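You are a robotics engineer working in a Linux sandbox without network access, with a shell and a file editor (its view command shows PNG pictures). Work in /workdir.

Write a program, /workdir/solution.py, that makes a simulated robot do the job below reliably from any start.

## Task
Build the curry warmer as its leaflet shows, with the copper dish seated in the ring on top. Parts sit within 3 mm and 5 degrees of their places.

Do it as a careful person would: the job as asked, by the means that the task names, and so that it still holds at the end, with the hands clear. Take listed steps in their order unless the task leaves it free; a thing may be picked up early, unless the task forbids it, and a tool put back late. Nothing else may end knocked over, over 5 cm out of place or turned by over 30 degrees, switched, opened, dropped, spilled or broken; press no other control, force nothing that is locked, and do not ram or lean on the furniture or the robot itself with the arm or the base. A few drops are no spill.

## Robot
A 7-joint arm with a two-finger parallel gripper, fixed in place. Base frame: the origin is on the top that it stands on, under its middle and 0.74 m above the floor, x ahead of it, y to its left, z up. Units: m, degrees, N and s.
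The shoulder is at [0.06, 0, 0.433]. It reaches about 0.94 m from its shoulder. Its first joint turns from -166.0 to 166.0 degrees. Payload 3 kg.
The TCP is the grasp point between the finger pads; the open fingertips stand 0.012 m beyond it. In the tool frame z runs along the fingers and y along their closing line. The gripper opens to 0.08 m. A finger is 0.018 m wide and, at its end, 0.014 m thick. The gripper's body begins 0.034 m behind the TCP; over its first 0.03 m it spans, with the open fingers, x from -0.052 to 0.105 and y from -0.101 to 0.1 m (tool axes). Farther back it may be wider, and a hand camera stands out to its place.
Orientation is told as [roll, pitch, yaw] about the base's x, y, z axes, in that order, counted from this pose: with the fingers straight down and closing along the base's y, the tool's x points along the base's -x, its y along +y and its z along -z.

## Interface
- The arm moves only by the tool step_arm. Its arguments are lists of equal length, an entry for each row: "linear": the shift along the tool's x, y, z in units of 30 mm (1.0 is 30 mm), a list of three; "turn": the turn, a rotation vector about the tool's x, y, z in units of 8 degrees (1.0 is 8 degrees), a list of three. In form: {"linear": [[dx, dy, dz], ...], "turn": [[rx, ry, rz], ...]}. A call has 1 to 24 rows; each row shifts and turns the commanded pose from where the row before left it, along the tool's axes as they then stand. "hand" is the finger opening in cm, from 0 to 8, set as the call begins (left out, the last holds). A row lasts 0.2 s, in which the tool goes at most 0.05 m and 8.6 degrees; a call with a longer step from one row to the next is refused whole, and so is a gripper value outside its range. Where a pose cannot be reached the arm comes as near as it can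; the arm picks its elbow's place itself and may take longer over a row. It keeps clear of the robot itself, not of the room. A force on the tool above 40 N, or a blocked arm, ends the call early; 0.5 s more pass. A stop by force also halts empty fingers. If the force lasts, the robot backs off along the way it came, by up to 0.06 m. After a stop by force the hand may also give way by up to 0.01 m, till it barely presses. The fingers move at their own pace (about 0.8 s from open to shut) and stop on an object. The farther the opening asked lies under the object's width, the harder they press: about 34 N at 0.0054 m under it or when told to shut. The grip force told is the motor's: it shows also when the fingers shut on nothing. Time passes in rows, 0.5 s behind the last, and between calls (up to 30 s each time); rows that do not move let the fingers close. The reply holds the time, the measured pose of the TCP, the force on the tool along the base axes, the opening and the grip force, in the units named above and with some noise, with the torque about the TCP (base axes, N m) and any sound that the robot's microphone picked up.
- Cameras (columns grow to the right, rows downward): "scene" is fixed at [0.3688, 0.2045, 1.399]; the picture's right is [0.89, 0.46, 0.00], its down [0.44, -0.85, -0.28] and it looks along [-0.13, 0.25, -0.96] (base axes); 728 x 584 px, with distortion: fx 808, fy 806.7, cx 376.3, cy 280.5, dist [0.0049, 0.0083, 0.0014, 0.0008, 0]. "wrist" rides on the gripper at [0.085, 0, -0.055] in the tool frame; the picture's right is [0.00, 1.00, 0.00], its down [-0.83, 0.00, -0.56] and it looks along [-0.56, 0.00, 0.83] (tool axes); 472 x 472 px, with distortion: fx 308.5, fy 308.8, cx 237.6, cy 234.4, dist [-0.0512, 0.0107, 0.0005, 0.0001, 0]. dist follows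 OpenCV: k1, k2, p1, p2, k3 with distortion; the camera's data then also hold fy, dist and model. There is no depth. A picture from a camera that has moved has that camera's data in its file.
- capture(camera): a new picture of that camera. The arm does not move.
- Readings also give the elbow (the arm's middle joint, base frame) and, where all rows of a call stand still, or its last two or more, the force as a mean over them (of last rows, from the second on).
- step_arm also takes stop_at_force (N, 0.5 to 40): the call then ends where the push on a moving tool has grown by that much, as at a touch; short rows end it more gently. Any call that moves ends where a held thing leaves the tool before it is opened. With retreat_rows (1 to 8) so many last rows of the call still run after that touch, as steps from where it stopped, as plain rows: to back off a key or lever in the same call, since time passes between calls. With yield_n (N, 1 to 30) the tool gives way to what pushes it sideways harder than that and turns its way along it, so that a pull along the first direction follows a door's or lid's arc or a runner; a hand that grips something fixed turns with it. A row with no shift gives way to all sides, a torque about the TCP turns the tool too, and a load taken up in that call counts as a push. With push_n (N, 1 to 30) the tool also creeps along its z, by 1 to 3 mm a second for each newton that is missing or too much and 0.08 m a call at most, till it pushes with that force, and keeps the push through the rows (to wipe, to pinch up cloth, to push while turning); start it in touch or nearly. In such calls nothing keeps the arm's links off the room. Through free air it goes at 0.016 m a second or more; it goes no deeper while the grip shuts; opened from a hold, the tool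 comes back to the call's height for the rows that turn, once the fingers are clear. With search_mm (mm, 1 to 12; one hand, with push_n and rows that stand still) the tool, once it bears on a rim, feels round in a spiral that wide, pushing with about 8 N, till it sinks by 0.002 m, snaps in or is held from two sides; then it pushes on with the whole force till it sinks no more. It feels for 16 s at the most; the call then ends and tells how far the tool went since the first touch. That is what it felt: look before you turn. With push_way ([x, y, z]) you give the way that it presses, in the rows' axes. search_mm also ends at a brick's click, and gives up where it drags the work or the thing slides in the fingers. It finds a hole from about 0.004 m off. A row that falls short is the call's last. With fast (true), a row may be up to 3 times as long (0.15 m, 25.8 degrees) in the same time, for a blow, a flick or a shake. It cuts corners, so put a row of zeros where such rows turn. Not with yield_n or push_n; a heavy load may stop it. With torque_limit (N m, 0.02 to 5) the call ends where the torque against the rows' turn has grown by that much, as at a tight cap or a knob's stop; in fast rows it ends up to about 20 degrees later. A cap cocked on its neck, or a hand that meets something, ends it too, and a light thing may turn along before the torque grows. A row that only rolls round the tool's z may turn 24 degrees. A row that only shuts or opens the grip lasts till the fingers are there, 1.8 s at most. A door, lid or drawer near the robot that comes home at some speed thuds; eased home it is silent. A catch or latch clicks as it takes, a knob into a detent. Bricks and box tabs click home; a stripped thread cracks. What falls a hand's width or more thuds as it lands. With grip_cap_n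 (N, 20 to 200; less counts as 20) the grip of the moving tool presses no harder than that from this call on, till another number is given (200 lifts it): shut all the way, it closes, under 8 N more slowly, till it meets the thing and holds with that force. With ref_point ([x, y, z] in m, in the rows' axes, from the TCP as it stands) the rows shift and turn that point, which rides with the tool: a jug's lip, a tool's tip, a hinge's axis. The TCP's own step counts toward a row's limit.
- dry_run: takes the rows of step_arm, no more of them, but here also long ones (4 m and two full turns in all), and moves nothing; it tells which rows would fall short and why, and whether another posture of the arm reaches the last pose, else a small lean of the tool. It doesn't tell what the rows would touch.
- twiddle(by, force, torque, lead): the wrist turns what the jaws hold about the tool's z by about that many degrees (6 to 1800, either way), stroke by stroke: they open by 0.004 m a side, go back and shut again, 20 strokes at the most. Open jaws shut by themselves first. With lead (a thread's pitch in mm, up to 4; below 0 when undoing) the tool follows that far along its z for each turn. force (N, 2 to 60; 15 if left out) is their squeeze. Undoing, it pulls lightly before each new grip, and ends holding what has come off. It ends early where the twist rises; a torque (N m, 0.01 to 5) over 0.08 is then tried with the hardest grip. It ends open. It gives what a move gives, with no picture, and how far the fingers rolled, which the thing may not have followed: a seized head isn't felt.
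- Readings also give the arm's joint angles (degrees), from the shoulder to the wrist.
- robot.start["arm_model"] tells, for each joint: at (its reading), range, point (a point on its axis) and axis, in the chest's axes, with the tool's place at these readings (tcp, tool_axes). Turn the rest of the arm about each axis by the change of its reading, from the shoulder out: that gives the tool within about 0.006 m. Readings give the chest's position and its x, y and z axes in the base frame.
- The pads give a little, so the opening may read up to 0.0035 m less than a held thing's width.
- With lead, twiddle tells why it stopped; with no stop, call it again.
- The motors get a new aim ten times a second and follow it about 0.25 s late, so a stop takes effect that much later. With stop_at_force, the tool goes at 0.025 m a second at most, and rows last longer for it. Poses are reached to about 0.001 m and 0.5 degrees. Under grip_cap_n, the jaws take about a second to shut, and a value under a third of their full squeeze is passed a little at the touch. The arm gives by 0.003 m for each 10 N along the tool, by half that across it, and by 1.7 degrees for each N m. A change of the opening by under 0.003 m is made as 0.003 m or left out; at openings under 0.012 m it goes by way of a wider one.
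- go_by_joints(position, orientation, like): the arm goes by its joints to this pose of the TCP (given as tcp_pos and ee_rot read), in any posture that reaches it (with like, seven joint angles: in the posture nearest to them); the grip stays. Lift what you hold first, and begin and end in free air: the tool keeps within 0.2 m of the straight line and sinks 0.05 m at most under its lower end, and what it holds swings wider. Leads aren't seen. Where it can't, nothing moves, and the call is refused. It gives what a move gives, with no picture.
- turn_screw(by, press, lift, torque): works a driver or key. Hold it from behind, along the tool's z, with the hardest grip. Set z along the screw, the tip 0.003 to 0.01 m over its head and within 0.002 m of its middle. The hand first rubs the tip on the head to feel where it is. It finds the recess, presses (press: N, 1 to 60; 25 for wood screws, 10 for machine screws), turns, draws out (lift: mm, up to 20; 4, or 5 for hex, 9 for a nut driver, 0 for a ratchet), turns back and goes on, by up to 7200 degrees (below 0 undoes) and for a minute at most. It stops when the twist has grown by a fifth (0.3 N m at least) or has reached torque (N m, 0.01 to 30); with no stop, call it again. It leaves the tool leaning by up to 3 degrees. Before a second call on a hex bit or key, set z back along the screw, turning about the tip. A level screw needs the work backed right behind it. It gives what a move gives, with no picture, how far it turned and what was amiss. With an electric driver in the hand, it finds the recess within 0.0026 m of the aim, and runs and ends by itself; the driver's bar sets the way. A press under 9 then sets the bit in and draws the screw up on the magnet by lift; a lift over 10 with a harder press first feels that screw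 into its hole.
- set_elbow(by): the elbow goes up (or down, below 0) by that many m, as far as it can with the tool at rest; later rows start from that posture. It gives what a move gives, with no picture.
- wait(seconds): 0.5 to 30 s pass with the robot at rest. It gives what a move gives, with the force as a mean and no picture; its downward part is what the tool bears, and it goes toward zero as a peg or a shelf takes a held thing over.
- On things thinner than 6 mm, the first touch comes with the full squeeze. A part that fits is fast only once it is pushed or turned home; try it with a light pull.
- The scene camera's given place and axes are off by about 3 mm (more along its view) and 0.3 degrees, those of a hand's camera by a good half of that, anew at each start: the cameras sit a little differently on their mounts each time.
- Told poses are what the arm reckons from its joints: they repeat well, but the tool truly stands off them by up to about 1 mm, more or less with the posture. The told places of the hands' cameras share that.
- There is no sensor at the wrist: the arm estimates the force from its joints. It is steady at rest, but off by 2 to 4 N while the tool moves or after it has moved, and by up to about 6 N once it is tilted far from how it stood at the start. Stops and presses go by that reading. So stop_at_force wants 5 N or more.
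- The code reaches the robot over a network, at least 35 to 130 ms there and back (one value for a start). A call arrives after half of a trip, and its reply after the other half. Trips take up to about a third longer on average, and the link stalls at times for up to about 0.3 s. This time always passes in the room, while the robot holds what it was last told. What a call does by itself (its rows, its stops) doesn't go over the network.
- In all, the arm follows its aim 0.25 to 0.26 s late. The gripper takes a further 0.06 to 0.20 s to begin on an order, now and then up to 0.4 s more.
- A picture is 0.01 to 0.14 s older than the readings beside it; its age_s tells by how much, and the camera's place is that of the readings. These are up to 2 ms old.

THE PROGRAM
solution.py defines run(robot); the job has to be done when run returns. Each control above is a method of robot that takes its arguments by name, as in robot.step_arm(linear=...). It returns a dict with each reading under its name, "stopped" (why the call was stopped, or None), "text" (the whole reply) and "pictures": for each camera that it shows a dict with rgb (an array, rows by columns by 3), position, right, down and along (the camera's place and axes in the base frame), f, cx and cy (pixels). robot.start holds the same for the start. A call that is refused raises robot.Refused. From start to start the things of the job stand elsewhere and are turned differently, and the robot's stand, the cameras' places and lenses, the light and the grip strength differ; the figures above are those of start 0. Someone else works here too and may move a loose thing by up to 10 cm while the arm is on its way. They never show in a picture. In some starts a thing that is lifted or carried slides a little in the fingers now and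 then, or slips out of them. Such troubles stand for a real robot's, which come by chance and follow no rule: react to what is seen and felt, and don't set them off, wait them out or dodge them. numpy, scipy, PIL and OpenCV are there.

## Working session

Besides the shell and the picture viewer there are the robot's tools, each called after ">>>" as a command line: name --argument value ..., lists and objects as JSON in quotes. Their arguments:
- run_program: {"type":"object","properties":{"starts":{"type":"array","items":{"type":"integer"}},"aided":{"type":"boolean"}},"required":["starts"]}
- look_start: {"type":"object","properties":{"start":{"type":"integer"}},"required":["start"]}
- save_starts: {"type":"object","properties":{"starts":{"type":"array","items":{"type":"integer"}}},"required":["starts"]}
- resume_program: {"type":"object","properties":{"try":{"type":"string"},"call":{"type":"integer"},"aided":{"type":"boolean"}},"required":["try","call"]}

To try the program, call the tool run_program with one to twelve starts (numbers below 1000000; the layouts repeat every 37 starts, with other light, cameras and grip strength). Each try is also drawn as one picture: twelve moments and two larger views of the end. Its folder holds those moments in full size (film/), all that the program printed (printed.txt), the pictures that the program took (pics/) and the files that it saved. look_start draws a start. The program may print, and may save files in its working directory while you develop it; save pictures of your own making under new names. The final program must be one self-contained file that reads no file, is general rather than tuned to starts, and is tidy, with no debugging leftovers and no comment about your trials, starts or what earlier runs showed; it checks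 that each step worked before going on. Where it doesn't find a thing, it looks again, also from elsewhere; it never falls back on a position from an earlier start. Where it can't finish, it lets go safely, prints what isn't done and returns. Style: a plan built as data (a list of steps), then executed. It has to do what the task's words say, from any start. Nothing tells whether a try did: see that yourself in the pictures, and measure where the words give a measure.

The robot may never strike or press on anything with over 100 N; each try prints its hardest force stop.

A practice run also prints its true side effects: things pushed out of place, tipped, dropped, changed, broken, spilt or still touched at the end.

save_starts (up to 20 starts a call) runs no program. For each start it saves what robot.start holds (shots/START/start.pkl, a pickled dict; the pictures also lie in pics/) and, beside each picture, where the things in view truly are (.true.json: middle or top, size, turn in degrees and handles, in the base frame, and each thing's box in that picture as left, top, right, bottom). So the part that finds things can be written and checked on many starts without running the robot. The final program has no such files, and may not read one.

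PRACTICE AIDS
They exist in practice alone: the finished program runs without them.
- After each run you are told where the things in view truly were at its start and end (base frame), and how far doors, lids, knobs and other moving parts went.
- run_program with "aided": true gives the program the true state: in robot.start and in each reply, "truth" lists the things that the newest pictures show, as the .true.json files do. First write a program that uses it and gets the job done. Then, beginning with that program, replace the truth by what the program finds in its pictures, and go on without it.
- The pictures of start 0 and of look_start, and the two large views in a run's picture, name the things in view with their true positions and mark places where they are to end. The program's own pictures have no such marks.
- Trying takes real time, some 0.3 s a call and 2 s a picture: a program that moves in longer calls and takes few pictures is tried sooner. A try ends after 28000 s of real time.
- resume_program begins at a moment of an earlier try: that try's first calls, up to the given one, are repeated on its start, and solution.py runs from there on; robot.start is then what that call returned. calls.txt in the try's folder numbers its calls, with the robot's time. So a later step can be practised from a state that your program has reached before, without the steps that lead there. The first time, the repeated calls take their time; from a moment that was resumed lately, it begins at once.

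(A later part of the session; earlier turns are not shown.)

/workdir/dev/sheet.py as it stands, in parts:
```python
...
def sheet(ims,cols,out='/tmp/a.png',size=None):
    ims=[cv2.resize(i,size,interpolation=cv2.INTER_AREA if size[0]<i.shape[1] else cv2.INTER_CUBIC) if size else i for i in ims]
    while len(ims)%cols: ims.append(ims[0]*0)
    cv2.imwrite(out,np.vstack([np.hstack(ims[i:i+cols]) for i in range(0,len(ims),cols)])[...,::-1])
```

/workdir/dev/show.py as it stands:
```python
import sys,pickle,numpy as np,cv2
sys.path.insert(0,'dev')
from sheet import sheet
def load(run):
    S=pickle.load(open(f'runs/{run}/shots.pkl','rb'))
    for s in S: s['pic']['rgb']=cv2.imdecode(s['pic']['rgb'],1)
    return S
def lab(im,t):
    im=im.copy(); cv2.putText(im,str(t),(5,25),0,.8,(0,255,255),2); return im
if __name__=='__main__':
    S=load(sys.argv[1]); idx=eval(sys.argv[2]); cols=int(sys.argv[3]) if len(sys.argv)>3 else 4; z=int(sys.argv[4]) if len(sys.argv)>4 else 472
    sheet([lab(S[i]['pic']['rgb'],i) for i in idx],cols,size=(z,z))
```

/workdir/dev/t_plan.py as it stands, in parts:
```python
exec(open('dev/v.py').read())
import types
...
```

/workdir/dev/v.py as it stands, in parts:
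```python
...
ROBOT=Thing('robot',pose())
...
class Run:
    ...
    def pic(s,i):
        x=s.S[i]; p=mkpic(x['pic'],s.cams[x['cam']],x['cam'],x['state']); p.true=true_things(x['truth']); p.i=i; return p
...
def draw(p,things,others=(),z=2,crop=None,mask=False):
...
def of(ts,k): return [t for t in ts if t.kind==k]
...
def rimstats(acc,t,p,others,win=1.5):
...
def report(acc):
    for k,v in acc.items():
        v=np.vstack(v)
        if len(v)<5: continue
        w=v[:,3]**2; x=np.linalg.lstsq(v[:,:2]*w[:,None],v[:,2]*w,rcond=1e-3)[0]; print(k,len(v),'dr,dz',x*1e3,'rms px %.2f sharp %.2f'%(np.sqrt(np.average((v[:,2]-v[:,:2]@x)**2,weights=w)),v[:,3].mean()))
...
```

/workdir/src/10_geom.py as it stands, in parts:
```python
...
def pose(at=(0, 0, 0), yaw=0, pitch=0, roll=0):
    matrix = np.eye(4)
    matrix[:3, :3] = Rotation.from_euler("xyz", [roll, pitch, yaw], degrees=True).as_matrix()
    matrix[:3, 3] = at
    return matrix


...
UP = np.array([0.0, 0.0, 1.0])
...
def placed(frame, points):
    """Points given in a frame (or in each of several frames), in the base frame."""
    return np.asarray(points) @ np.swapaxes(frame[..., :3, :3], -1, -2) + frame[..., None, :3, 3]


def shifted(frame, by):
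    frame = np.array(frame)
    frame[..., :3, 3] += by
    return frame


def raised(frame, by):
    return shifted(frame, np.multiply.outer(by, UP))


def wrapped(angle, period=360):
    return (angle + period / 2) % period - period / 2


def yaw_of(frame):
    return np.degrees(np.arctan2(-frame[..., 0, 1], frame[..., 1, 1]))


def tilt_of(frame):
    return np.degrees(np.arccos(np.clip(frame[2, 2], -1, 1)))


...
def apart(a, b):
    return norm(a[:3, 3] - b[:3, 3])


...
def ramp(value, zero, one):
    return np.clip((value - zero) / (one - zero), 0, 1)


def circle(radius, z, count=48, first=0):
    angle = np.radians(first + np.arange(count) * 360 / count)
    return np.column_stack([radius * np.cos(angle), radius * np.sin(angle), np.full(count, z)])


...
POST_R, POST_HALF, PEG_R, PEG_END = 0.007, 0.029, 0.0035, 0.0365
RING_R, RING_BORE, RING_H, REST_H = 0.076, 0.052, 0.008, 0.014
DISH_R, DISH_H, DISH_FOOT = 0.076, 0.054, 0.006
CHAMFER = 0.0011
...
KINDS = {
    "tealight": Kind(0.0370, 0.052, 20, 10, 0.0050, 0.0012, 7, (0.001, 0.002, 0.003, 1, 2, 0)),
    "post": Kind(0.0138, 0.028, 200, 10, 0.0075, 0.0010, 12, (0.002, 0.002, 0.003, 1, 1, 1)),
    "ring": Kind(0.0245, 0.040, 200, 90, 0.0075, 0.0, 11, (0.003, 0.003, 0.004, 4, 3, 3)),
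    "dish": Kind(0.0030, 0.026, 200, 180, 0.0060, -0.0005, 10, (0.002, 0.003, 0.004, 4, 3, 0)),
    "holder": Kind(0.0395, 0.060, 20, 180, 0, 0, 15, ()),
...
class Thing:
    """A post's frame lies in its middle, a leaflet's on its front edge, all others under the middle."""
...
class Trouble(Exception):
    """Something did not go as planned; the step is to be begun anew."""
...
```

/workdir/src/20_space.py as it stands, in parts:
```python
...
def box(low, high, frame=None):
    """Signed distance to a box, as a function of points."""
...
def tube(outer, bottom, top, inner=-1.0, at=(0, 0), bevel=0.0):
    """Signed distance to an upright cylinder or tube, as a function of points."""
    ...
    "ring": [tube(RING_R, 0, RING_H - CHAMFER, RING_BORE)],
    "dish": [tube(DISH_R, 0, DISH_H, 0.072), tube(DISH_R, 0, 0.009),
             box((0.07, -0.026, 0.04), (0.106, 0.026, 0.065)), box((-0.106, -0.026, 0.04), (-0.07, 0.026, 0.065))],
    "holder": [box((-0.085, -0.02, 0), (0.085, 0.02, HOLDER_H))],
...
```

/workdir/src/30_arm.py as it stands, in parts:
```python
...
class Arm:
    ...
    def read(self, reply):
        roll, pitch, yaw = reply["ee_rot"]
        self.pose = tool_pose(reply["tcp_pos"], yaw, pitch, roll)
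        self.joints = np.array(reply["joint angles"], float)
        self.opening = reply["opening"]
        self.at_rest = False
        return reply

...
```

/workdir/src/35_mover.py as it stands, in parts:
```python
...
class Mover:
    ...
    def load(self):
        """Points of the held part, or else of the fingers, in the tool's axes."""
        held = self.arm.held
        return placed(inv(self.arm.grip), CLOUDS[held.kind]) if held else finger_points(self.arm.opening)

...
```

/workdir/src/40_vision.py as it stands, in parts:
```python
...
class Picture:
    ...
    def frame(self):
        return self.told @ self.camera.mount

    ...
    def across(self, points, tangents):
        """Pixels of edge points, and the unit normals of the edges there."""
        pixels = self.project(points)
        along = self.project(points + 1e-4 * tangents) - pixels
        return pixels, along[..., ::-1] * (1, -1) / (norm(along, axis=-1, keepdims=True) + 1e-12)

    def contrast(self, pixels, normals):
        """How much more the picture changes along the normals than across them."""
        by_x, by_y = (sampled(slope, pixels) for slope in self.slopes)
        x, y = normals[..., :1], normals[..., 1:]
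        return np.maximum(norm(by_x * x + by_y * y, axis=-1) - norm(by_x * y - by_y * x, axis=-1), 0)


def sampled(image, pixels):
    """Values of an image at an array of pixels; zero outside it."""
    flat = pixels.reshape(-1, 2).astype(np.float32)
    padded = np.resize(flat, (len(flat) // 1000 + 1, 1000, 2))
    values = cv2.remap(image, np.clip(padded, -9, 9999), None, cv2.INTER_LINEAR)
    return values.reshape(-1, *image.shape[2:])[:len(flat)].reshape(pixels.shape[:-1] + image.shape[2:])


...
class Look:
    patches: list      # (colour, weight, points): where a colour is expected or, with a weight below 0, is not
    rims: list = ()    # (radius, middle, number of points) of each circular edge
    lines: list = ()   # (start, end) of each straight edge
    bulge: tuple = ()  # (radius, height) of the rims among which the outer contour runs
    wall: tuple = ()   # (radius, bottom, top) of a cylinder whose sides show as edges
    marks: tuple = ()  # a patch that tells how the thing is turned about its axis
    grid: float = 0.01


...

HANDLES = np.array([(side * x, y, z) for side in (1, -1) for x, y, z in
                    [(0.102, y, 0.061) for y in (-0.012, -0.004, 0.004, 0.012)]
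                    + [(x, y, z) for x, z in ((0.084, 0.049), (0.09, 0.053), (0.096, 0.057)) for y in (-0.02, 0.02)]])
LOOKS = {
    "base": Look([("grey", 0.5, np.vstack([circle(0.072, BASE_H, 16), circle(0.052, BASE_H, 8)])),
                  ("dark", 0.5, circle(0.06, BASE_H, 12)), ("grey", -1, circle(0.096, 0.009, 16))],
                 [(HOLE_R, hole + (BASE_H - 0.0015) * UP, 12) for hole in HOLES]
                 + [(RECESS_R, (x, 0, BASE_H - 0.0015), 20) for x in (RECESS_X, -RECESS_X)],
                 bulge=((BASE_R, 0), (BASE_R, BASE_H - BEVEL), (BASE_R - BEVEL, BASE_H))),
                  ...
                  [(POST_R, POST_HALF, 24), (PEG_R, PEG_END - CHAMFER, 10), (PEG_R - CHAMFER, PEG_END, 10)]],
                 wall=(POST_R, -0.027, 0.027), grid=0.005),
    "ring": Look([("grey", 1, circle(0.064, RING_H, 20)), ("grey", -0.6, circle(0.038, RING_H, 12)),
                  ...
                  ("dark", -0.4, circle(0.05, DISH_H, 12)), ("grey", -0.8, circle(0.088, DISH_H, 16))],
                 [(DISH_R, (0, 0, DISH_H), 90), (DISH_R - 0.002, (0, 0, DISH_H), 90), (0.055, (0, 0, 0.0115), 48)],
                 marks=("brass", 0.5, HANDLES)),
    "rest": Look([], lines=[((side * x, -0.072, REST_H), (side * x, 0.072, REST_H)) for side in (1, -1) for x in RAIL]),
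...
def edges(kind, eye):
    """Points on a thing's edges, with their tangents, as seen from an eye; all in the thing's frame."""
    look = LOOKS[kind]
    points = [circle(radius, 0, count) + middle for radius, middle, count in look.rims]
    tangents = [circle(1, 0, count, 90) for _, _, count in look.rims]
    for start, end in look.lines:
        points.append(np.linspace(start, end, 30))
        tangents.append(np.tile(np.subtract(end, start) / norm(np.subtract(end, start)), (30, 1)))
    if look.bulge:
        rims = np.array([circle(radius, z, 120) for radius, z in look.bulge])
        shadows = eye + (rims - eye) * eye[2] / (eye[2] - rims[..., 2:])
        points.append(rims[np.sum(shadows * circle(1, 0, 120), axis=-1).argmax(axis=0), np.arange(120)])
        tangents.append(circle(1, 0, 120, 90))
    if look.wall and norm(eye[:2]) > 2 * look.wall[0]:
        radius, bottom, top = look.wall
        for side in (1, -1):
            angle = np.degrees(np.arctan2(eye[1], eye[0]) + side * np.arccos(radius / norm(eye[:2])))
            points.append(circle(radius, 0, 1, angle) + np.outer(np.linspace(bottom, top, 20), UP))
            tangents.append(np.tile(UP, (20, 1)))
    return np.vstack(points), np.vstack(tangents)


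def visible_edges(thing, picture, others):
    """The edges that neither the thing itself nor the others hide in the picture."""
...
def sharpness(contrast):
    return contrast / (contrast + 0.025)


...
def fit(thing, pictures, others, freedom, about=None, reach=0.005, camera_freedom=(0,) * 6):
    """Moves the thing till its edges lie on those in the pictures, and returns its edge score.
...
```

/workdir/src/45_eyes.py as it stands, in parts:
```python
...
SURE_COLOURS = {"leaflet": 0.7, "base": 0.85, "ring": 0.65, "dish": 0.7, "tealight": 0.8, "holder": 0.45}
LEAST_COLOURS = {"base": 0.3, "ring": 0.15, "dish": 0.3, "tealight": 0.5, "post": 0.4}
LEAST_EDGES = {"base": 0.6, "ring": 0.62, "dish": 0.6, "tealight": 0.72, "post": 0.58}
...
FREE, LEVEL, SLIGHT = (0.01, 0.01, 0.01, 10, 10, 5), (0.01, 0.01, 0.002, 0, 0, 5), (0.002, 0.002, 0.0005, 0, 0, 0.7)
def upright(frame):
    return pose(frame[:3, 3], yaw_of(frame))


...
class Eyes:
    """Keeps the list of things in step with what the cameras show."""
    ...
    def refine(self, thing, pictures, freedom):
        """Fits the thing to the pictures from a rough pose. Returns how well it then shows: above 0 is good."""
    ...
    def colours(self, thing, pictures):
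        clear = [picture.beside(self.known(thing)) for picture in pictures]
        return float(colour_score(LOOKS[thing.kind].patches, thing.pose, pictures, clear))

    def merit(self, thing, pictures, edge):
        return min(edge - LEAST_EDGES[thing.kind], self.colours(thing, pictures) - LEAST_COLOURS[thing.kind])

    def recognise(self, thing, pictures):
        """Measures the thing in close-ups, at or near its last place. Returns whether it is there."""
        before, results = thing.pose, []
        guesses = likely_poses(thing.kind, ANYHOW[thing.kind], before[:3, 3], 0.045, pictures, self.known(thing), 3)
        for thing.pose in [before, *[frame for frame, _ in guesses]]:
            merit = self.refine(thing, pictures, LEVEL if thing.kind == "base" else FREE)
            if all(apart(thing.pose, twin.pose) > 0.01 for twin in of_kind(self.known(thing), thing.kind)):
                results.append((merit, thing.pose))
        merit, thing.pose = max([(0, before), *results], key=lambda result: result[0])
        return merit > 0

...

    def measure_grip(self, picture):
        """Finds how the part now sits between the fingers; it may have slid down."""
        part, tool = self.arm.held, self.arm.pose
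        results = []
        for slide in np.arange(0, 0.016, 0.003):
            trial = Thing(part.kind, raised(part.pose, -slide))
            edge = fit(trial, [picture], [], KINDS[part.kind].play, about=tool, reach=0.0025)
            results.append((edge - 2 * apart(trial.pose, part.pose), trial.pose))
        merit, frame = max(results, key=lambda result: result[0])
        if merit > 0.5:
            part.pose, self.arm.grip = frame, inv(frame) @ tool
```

View /tmp/a.png

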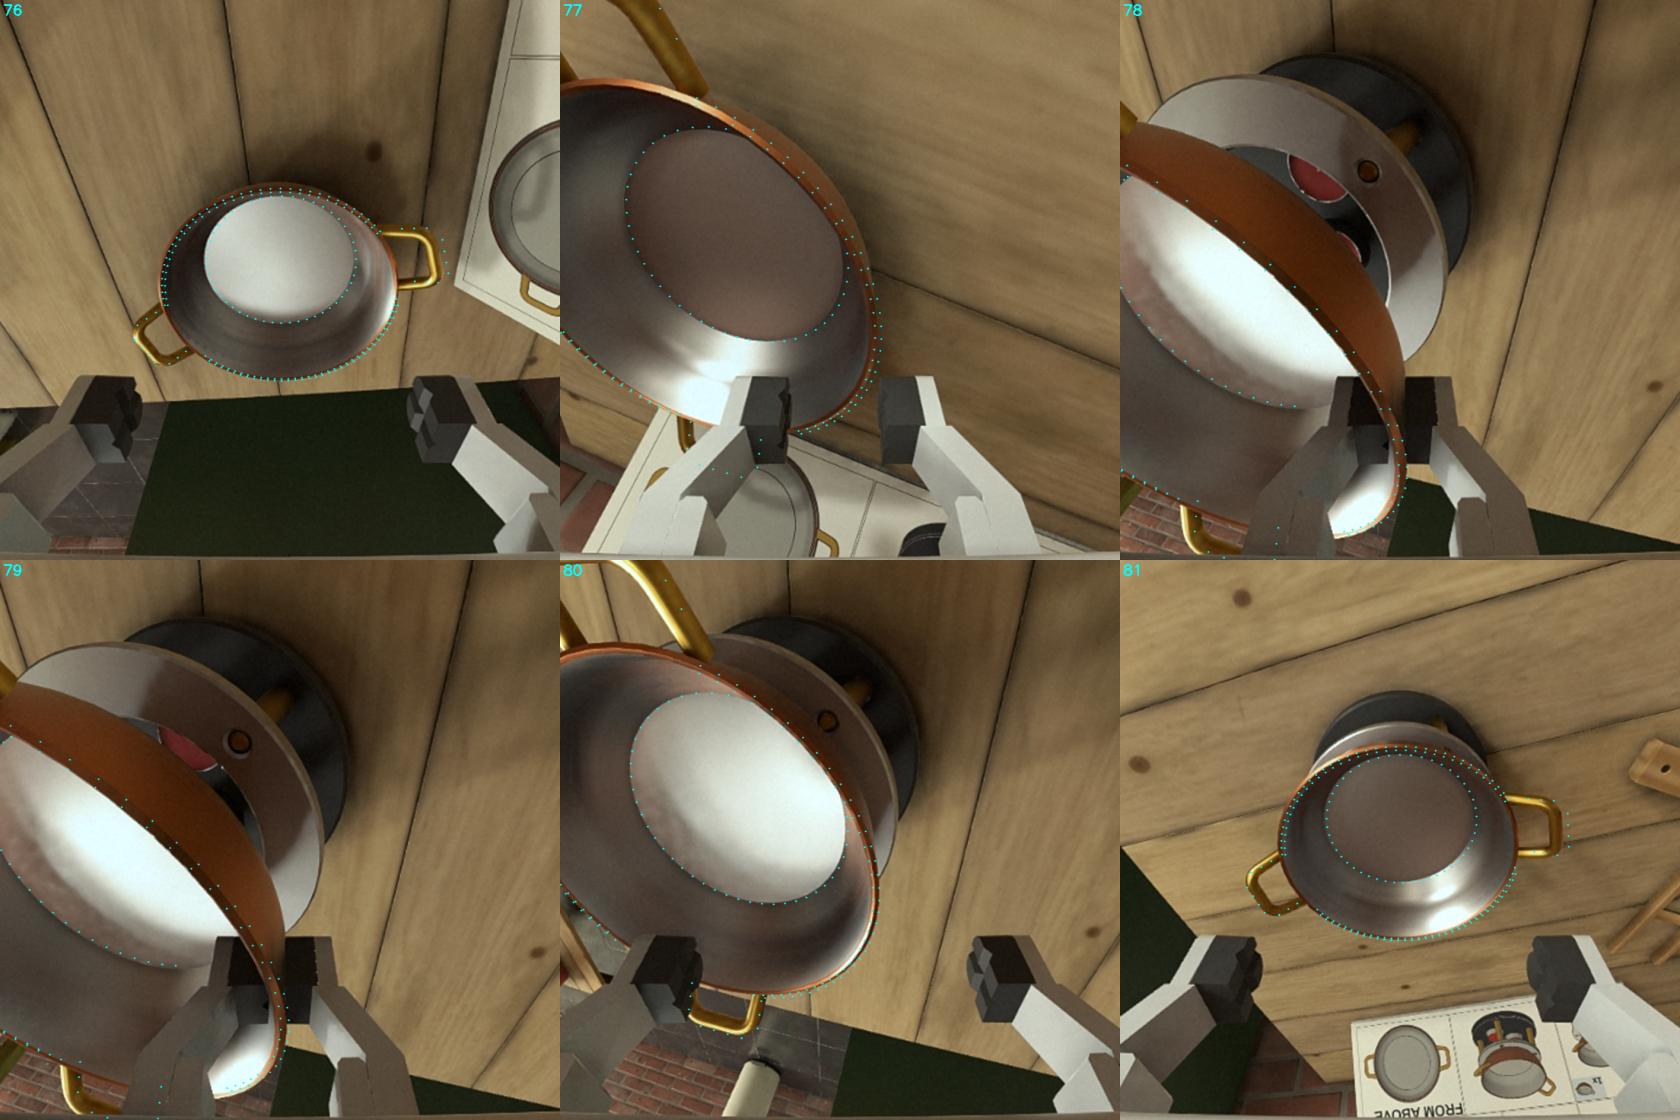

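```bash
cd /workdir && python - <<'E'
p='src/40_vision.py'; s=open(p).read()
s=s.replace('''    wall: tuple = ()   # (radius, bottom, top) of a cylinder whose sides show as edges
''','''    rods: list = ()    # (radius, start, end) of each cylinder whose sides show as edges
''')
s=s.replace("wall=(POST_R, -0.027, 0.027)","rods=[(POST_R, -0.027 * UP, 0.027 * UP)]")
a=s.index("    if look.wall and"); b=s.index("    return np.vstack(points), np.vstack(tangents)")
s=s[:a]+'''    for radius, start, end in look.rods:
        axis, count = (end - start) / norm(end - start), int(norm(end - start) / 0.0027)
        beside = np.cross(axis, eye - start)
        far = norm(beside)
        for side in (1, -1) if far > 2 * radius else ():
            outward = radius * np.cross(beside, axis) + side * np.sqrt(far ** 2 - radius ** 2) * beside
            points.append(np.linspace(start, end, count) + radius * outward / far ** 2)
            tangents.append(np.tile(axis, (count, 1)))
'''+s[b:]
open(p,'w').write(s)
E
cat >> dev/v.py <<'E'
def idx(R,step=None,tag=None,cam='wrist'):
    out=[]; cur='survey'
    for l in open(f'runs/{R.name}/log.txt'):
        if l.startswith('STEP'): cur=l[5:].strip()
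        elif l.startswith('real time'): break
        elif ' PIC ' in l:
            w=l.split()+['']
            if w[3]==cam and (step is None or step in cur) and (tag is None or w[4] in tag): out.append(int(w[2]))
    return out
def calib2(R):
    P=[R.pic(i) for i in idx(R,'survey',['survey/survey/calibrate/close_ups'])[-3:]]; tb=of(P[0].true,'base')[0]; b=Thing('base',tb.pose.copy()); oth=[ROBOT]+[t for t in P[0].true if t.kind!='base']
    for reach in (.01,.003): fit(b,P,oth,(.01,.01,.0003,0,0,5),reach=reach,camera_freedom=(.003,.003,.003,.1,.1,.1))
    R.off=(b.pose-tb.pose)[:3,3]; return b
E
cat > /tmp/t.py <<'E'
exec(open('dev/v.py').read())
import dataclasses
from scipy.optimize import minimize
D=[]
for n in (0,1,4,5):
    R=Run('011_start%d'%n); calib2(R)
    I=idx(R,'copper')
    for grp in ([I[0:2]] if n==5 else [I[0:3]])+[I[-2:]]:
        P=[R.pic(i) for i in grp]; d=Thing('dish',shifted(of(P[0].true,'dish')[0].pose,R.off)); t=d.pose
        e=fit(d,P,[],(.005,.005,.002,0,0,0),reach=.003); print(n,grp,round(e,2),(d.pose-t)[:3,3]*1e3); D.append((d,P))
L0=LOOKS['dish']
def rods(q):
    r,y0,z0,y1,z1,x2,z2=q/1e3
    return [(r,np.array([sx*.080,sy*y0,z0]),np.array([sx*.092,sy*y1,z1])) for sx in(1,-1) for sy in(1,-1)]+[(r,np.array([sx*x2,-.01,z2]),np.array([sx*x2,.01,z2])) for sx in (1,-1)]
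def sc(look):
    LOOKS['dish']=look; s=[]
    for d,P in D:
        for p in P:
            pts,tan=edges('dish',placed(inv(d.pose),[p.frame[:3,3]])[0]); px,nn=p.across(placed(d.pose,pts),tan@d.pose[:3,:3].T)
            s.append(np.mean([np.sqrt(p.contrast(px+o*nn,nn)) for o in (-.7,0,.7)]))
    return -np.mean(s)
best=None
for q0 in ([3,20,47,20,53,99,58],[3,21,48,19,55,100,61],[3.5,22,46,18,52,98,56]):
    q0=np.array(q0,float); r=minimize(lambda q:sc(dataclasses.replace(L0,rims=[],rods=rods(q))),q0,method='Nelder-Mead',options=dict(initial_simplex=np.vstack([q0,q0+1.2*np.eye(7)]),xatol=.05,fatol=1e-4,maxfev=500)); print(r.x,r.fun)
    if best is None or r.fun<best.fun: best=r
zs=np.array([6,14,22,30,38,46,54.])
for q0 in ([56,61,66,70,72.5,74.5],[55,60,65,69,72,74]):
    q0=np.array(q0,float); r=minimize(lambda q:sc(dataclasses.replace(L0,rims=[],bulge=list(zip(np.r_[q,76]/1e3,zs/1e3)))),q0,method='Nelder-Mead',options=dict(initial_simplex=np.vstack([q0,q0+1.2*np.eye(6)]),xatol=.05,fatol=1e-4,maxfev=400)); print(r.x,r.fun)
LOOKS['dish']=dataclasses.replace(L0,rods=rods(best.x),bulge=list(zip(np.r_[r.x,76]/1e3,zs/1e3)))
sheet([draw(P[k],[d],[],z=3,crop=10) for d,P in D[2:5] for k in (0,-1)],3,size=(560,560))
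E
python /tmp/t.py
```

```text
0 [72, 73, 74] 0.8 [ 1.24 -0.37 -0.51]
0 [85, 86] 0.77 [ 1.09  0.35 -1.06]
1 [75, 76, 77] 0.8 [ 0.36  0.12 -0.44]
1 [80, 81] 0.8 [-0.4  -0.51 -1.21]
4 [79, 80, 81] 0.81 [ 0.29 -0.1   0.06]
4 [92, 93] 0.79 [ 0.33  0.19 -1.09]
5 [68, 69] 0.83 [-0.49 -0.81 -0.  ]
5 [85, 86] 0.81 [ 0.6  -0.4  -0.93]
[ 3.32 20.83 48.39 18.92 54.5  98.4  58.47] -0.2781160413911905
[ 3.45 21.07 48.57 18.95 54.42 98.5  58.67] -0.27778983075514513
[ 3.41 20.84 48.28 18.93 54.62 98.45 58.69] -0.27831356830165455
[56.74 60.79 68.53 69.45 71.19 73.65] -0.3001674597997809
[50.75 53.48 56.91 63.48 66.9  69.87] -0.3281030594792721
```

View /tmp/a.png

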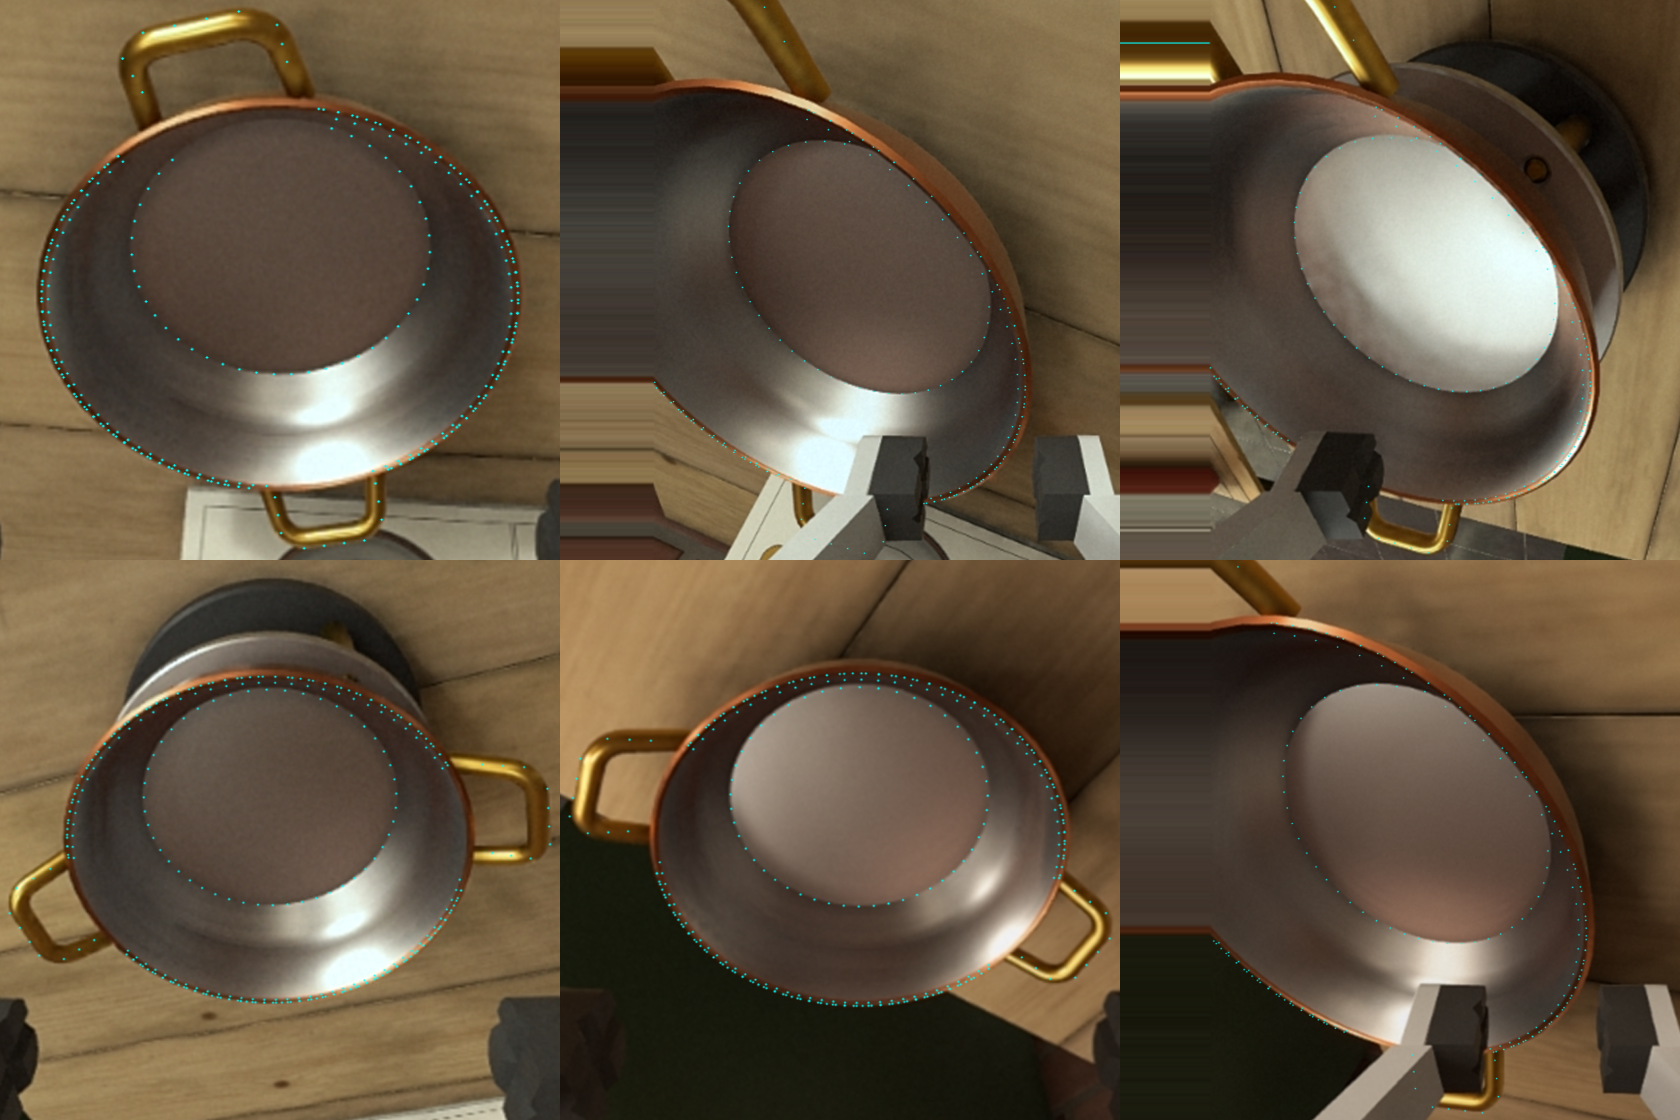

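```bash
cd /workdir && python -c "
import json
print([t for t in json.load(open('shots/0/pics/000_scene.true.json')) if 'dish' in str(t)[:60]])" 2>&1 | tail -1 | cut -c1-500
cat > /tmp/t.py <<'E'
exec(open('dev/v.py').read())
D=[]
for n in (0,1,4,5):
    R=Run('011_start%d'%n); calib2(R)
    for i in idx(R,'copper'):
        p=R.pic(i); d=of(p.true,'dish')
        if d and tilt_of(d[0].pose)<.5: D.append((shifted(d[0].pose,R.off),p))
print(len(D))
rs=np.arange(50,84,.25); zs=np.arange(0,62,.25); M=np.zeros((len(zs),len(rs))); N=M.copy()
u=circle(1,0,90); tan=circle(1,0,90,90)
pts=(rs[None,:,None,None]*u+zs[:,None,None,None]*UP)/1e3
for f,p in D:
    px,nn=p.across(placed(f,pts.reshape(-1,3)).reshape(pts.shape),tan@f[:3,:3].T); w=sampled(p.beside([]),px)
    M+=(sharpness(p.contrast(px,nn))*w).sum(-1); N+=w.sum(-1)
M/=N
pk=(M==ndimage.maximum_filter(M,7))&(M>.45)
for a,b in zip(*np.nonzero(pk)): print(rs[b],zs[a],round(M[a,b],2))
im=cv2.applyColorMap((ramp(M,.25,M.max())*255).astype(np.uint8)[::-1],cv2.COLORMAP_JET); im=cv2.resize(im,None,fx=3,fy=3)
p=Run('011_start4').pic(83); cv2.imwrite('/tmp/a.png',np.hstack([im,cv2.resize(p.rgb[60:,:412,::-1],(744,744),interpolation=cv2.INTER_CUBIC)]))
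E
python /tmp/t.py
```

```text
[]
42
55.75 9.5 0.71
78.0 51.25 0.77
75.5 51.5 0.82
76.0 53.0 0.81
```

View /tmp/a.png

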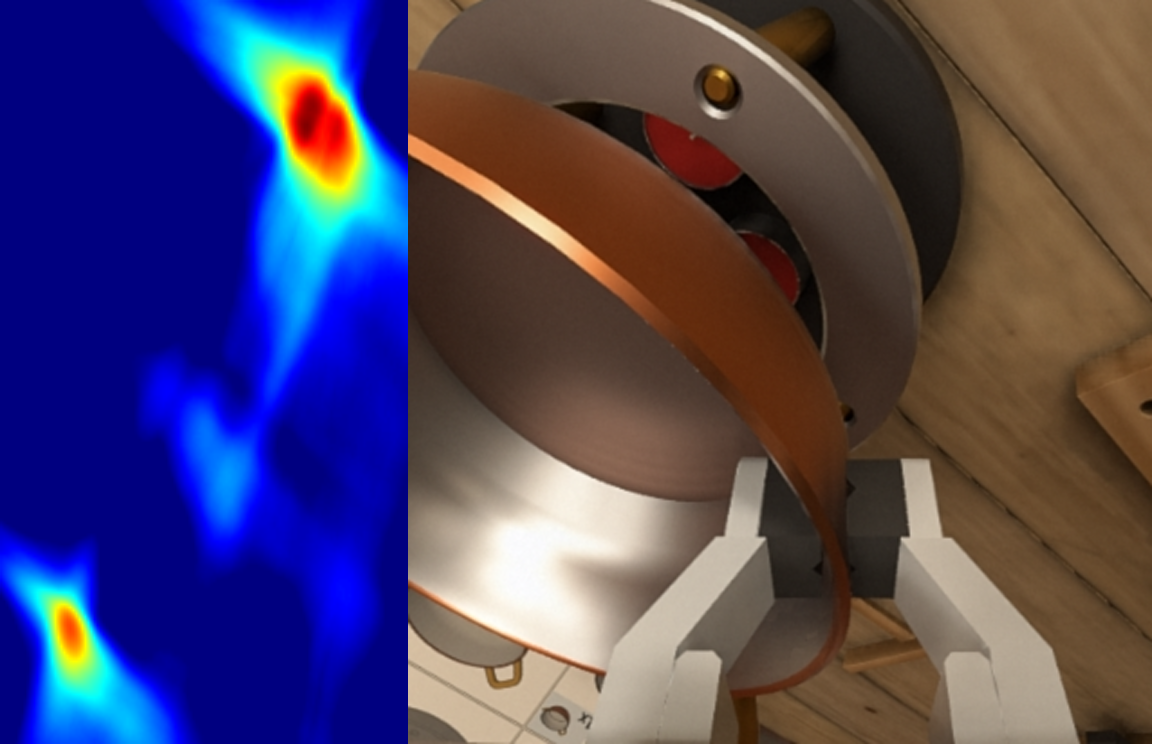

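```bash
cd /workdir && python - <<'E'
import re
def sub(p,a,b):
    s=open(p).read(); assert a in s,a; open(p,'w').write(s.replace(a,b))
sub('src/10_geom.py','DISH_R, DISH_H, DISH_FOOT = 0.076, 0.054, 0.006','DISH_R, DISH_H, DISH_FOOT = 0.078, 0.052, 0.006')
sub('src/40_vision.py','(DISH_R - 0.002, (0, 0, DISH_H), 90), (0.055, (0, 0, 0.0115), 48)]','(DISH_R - 0.0024, (0, 0, DISH_H), 90), (0.0558, (0, 0, 0.0093), 60)]')
sub('src/20_space.py','tube(DISH_R, 0, DISH_H, 0.072), tube(DISH_R, 0, 0.009)','tube(DISH_R, 0, DISH_H, 0.0756), tube(DISH_R, 0, 0.009)')
E
cat > dev/ed.py <<'E'
def sub(p,a,b):
    p=[f for f in __import__('glob').glob('/workdir/src/*.py')+['/workdir/dev/hooks.py'] if p in f][0]
    s=open(p).read(); assert s.count(a)==1,(s.count(a),a); open(p,'w').write(s.replace(a,b))
def between(p,a,b,new):
    p=[f for f in __import__('glob').glob('/workdir/src/*.py')+['/workdir/dev/hooks.py'] if p in f][0]
    s=open(p).read(); assert s.count(a)==1,(s.count(a),a); i=s.index(a); j=s.index(b,i) if b else len(s); open(p,'w').write(s[:i]+new+s[j:])
E
cat > /tmp/t.py <<'E'
exec(open('dev/v.py').read())
import dataclasses
from scipy.optimize import minimize
D=[]; acc={}; H=[]
for n in (0,1,4,5):
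    R=Run('011_start%d'%n); calib2(R)
    I=idx(R,'copper')
    for grp in ([I[0:2]] if n==5 else [I[0:3]])+[I[-2:]]:
        P=[R.pic(i) for i in grp]; d=Thing('dish',shifted(of(P[0].true,'dish')[0].pose,R.off)); t=d.pose
        e=fit(d,P,[],(.005,.005,.002,0,0,0),reach=.003); print(n,grp,round(e,2),(d.pose-t)[:3,3]*1e3); D.append((d,P))
        for p in P: rimstats(acc,d,p,[])
    for i in idx(R,'copper',['set_in','set_in/bring']):
        p=R.pic(i); d=Thing('dish',shifted(of(p.true,'dish')[0].pose,R.off)); t=d.pose
        if tilt_of(t)>1.5: continue
        d.pose=upright(t); e=fit(d,[p],[],(.004,.004,.004,3,3,0),about=p.tool,reach=.003); rimstats(acc,d,p,[]); c=np.array([x for x in R.S[i]['truth'] if 'dish' in x['name']][0]['centre'])+R.off
        print('  in hand',round(e,2),(placed(d.pose,[(0,0,.032)])[0]-c)*1e3,round(tilt_of(d.pose),1),(inv(d.pose)@p.tool)[:3,3]*1e3,p.opening)
report(acc)
L0=LOOKS['dish']
def rods(q):
    r,y0,z0,y1,z1,x2,z2=q/1e3
    return [(r,np.array([sx*.081,sy*y0,z0]),np.array([sx*.094,sy*y1,z1])) for sx in(1,-1) for sy in(1,-1)]+[(r,np.array([sx*x2,-.011,z2]),np.array([sx*x2,.011,z2])) for sx in (1,-1)]
def sc(look):
    LOOKS['dish']=look; s=[]
    for d,P in D:
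        for p in P:
            pts,tan=edges('dish',placed(inv(d.pose),[p.frame[:3,3]])[0]); px,nn=p.across(placed(d.pose,pts),tan@d.pose[:3,:3].T)
            s.append(np.mean([np.sqrt(p.contrast(px+o*nn,nn)) for o in (-.7,0,.7)]))
    return -np.mean(s)
for q0 in ([3.4,21,47,19,53,99.5,57],[3.5,21.5,46,19,52,100,56]):
    q0=np.array(q0,float); r=minimize(lambda q:sc(dataclasses.replace(L0,rims=[],rods=rods(q))),q0,method='Nelder-Mead',options=dict(initial_simplex=np.vstack([q0,q0+1.2*np.eye(7)]),xatol=.05,fatol=1e-4,maxfev=500)); print(r.x,r.fun)
E
python /tmp/t.py
```

```text
0 [72, 73, 74] 0.81 [ 0.69 -0.08 -0.37]
0 [85, 86] 0.8 [ 0.7  -0.08 -0.66]
  in hand 0.8 [-1.23 -0.77 -0.38] 0.1 [  2.19 -72.79  41.85] 0.003
  in hand 0.8 [-0.61 -0.77 -0.94] 0.6 [  2.34 -72.66  41.8 ] 0.003
  in hand 0.77 [ 0.57 -0.91 -0.19] 0.8 [ 1.12 71.92 43.  ] 0.003
1 [75, 76, 77] 0.82 [ 0.05  0.73 -0.42]
1 [80, 81] 0.84 [-0.45 -0.4  -0.52]
  in hand 0.79 [ 0.01  0.46 -0.13] 0.2 [-0.54 71.02 41.99] 0.0029
  in hand 0.77 [-0.23  0.39  0.19] 0.9 [-0.4  70.97 42.15] 0.0029
4 [79, 80, 81] 0.84 [ 0.13  0.35 -0.2 ]
4 [92, 93] 0.83 [ 0.54  0.29 -0.61]
  in hand 0.8 [-0.12  1.23 -0.7 ] 0.3 [-20.39 -71.21  44.6 ] 0.004
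  in hand 0.81 [ 0.1  -0.22  0.1 ] 0.3 [ 1.71 71.34 41.  ] 0.0029
  in hand 0.67 [-0.85 -0.15 -0.62] 1.1 [ 2.99 70.81 41.22] 0.0029
5 [68, 69] 0.84 [-0.46 -0.6  -0.06]
5 [85, 86] 0.83 [-0.03 -0.74 -0.12]
  in hand 0.84 [0.84 0.18 0.19] 0.9 [ 20.19 -72.09  42.04] 0.0042
  in hand 0.75 [-1.86 -0.17 -0.88] 0.5 [ 1.34 71.26 40.89] 0.0029
  in hand 0.76 [-1.67 -0.67 -0.13] 0.7 [ 1.05 71.35 40.4 ] 0.0029
('dish', 78.0, 52.0) 1502 dr,dz [-0.01 -0.11] rms px 0.89 sharp 0.82
('dish', 75.6, 52.0) 1514 dr,dz [-0.03  0.11] rms px 0.99 sharp 0.85
('dish', 55.8, 9.3) 1353 dr,dz [-0.03  0.23] rms px 0.60 sharp 0.75
[ 3.42 20.93 48.27 18.64 54.68 98.95 57.21] -0.2755703648390406
[ 3.41 20.97 48.55 18.73 54.44 98.97 57.22] -0.275279424856021
```

```bash
cd /workdir && python - <<'E'
exec(open('dev/ed.py').read())
between('40_','HANDLES = np.array(','LOOKS = {','''HANDLES = [(0.0034, np.multiply(start, (side, 1, 1)), np.multiply(end, (side, 1, 1)))
           for side in (1, -1) for start, end in [((0.081, 0.021, 0.0485), (0.094, 0.0187, 0.0547)),
                                                  ((0.081, -0.021, 0.0485), (0.094, -0.0187, 0.0547)),
                                                  ((0.099, -0.011, 0.0573), (0.099, 0.011, 0.0573))]]
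''')
sub('40_','marks=("brass", 0.5, HANDLES)),','rods=HANDLES, marks=("brass", 1, np.vstack([np.linspace(*ends, 4) for _, *ends in HANDLES]))),')
sub('20_','''box((0.07, -0.026, 0.04), (0.106, 0.026, 0.065)), box((-0.106, -0.026, 0.04), (-0.07, 0.026, 0.065))],''','''*[box((0, -0.0245, -0.0035), (0.03, 0.0245, 0.0035), pose(yaw=yaw) @ pose((0.075, 0, 0.0456), 0, -26))
               for yaw in (0, 180)]],''')
between('45_','    def merit(self','    def recognise','''    def merit(self, thing, pictures, edge):
        return edge - LEAST_EDGES[thing.kind] + min(self.colours(thing, pictures) - LEAST_COLOURS[thing.kind], 0)

''')
sub('45_','LEAST_COLOURS = {"base": 0.3, "ring": 0.15, "dish": 0.3, "tealight": 0.5, "post": 0.4}','LEAST_COLOURS = {"base": 0.1, "ring": 0.1, "dish": 0.1, "tealight": 0.6, "post": 0.2}')
between('45_','    def measure_grip(self',None,'''    def measure_grip(self, picture):
        """Finds how the part now sits between the fingers: it may have slid down, and swung as well."""
        part, tool, results = self.arm.held, self.arm.pose, []
        play = KINDS[part.kind].play
        sags = (0, -7, 7) if part.kind in ("ring", "dish") else (0,)
        for swings, enough in ([(0, 0)], LEAST_EDGES[part.kind] + 0.05), (product(range(-32, 33, 8), sags), 0.48):
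            for swing, slide in product(swings, np.arange(0, 0.028, 0.003)):
                trial = Thing(part.kind, tool @ pose((0, 0, 0), 0, *swing) @ inv(tool) @ raised(part.pose, -slide))
                edge = fit(trial, [picture], [], play, about=tool, reach=0.0025)
                results.append((edge - 2 * apart(trial.pose, part.pose), trial))
            merit, best = max(results, key=lambda result: result[0])
            if merit > enough:
                fit(best, [picture], [], play, about=tool, reach=0.001)
                part.pose, self.arm.grip = best.pose, inv(best.pose) @ tool
                return
        raise Trouble("the part cannot be made out between the fingers")


''')
E
cat dev/t_plan.py; cat > /tmp/t.py <<'E'
exec(open('dev/v.py').read())
import types
for n in (0,1,4,5):
    R=Run('011_start%d'%n); calib2(R)
    I=idx(R,'copper')
    E=Eyes.__new__(Eyes); E.arm=types.SimpleNamespace(held=None); E.things=[ROBOT]
    for grp in ([I[0:2]])+[I[-2:]]+([I[-9:-7]] if len(I)>12 else []):
        P=[R.pic(i) for i in grp]; d=Thing('dish',shifted(of(P[0].true,'dish')[0].pose,R.off)); t=d.pose; d.pose=t@pose((.003,-.003,.002),50)
        e=E.refine(d,P,FREE); print(n,grp,round(e,2),(d.pose-t)[:3,3]*1e3,round(wrapped(yaw_of(d.pose)-yaw_of(t),180),1),[len(visible_edges(d,p,[])[0]) for p in P])
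R=Run('011_start4'); calib2(R)
for i in (38,39):
    p=R.pic(i); E.arm.pose=p.tool; E.arm.held=h=Thing('post',pose(p.tool[:3,3]-.015*UP)); t=time.time()
    try: E.measure_grip(p)
    except Trouble as e: print(e)
    print(time.time()-t,min([(h.pose[:3,3]-x.pose[:3,3]-R.off)*1e3 for x in of(p.true,'post')],key=norm),tilt_of(h.pose),fit(h,[p],[],np.zeros(6)))
E
python /tmp/t.py
```

```text
exec(open('dev/v.py').read())
import types
L=pickle.load(open('dev/layouts.pkl','rb'))
def world(n):
    st=pickle.load(open(f'shots/{n}/start.pkl','rb')); T=[ROBOT]+[Thing(k,p.copy()) for k,p in L[n]]
    return T,Mover(Arm(types.SimpleNamespace(start=st)),T)
def pit(g): return round(float(Rotation.from_matrix((g@FINGERS_DOWN)[:3,:3]).as_euler('xyz',degrees=True)[1]))
if __name__=='__main__':
  for n in eval(sys.argv[1]):
    T,mv=world(n); done=[]; line=f'{n:2d}'; t0=time.time()
    if not of(T,'base'): continue
    base=of(T,'base')[0]
    for step in make_plan(base):
        c=[t for t in of(T,step.kind) if t not in done]
        if not c: continue
        part=max(c,key=lambda t:norm(t.pose[:2,3]-SHOULDER)); S=seats(step,base); g=next(mv.best_grasps(part,S,base,[]),None); o=KINDS[part.kind].opening
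        line+=f' {step.kind[0]}'+('NONE' if g is None else '%.1f/%.1f'%(mv.rate(g[0][None],o,part)[0][0],mv.rate(S@inv(part.pose)@g[0],o,part,base)[0].min())+(f'@{pit(g[0])}' if pit(g[0]) else ''))
        part.pose=S[0]; done.append(part)
    print(line.replace('0.','.'),'%ds'%(time.time()-t0))
0 [72, 73] 0.23 [ 0.7  -0.31 -0.8 ] 0.0 [250, 250]
0 [85, 86] 0.2 [ 0.76 -0.05 -0.66] -0.4 [180, 250]
0 [77, 78] 0.22 [-0.84  0.08 -0.99] 1.1 [181, 250]
1 [75, 76] 0.23 [ 0.    0.67 -0.56] -0.2 [258, 250]
1 [80, 81] 0.23 [-0.44 -0.36 -0.59] -0.1 [179, 250]
4 [79, 80] 0.25 [ 0.14  0.2  -0.39] 0.0 [250, 250]
4 [92, 93] 0.23 [ 0.51  0.29 -0.69] -0.6 [181, 250]
4 [84, 85] 0.22 [ 0.16  0.67 -0.63] -0.2 [181, 250]
5 [68, 69] 0.24 [-0.49 -0.54 -0.2 ] 0.5 [250, 250]
5 [85, 86] 0.23 [-0.09 -0.68 -0.22] -0.6 [175, 250]
5 [77, 78] 0.23 [ 0.55 -0.11 -0.65] 0.8 [176, 250]
1.0200729370117188 [0.46 0.12 0.21] 15.560113480708631 0.7163523598155894
1.0207889080047607 [-1.37 -2.13 -2.43] 16.98145259733275 0.7157653741305839
```

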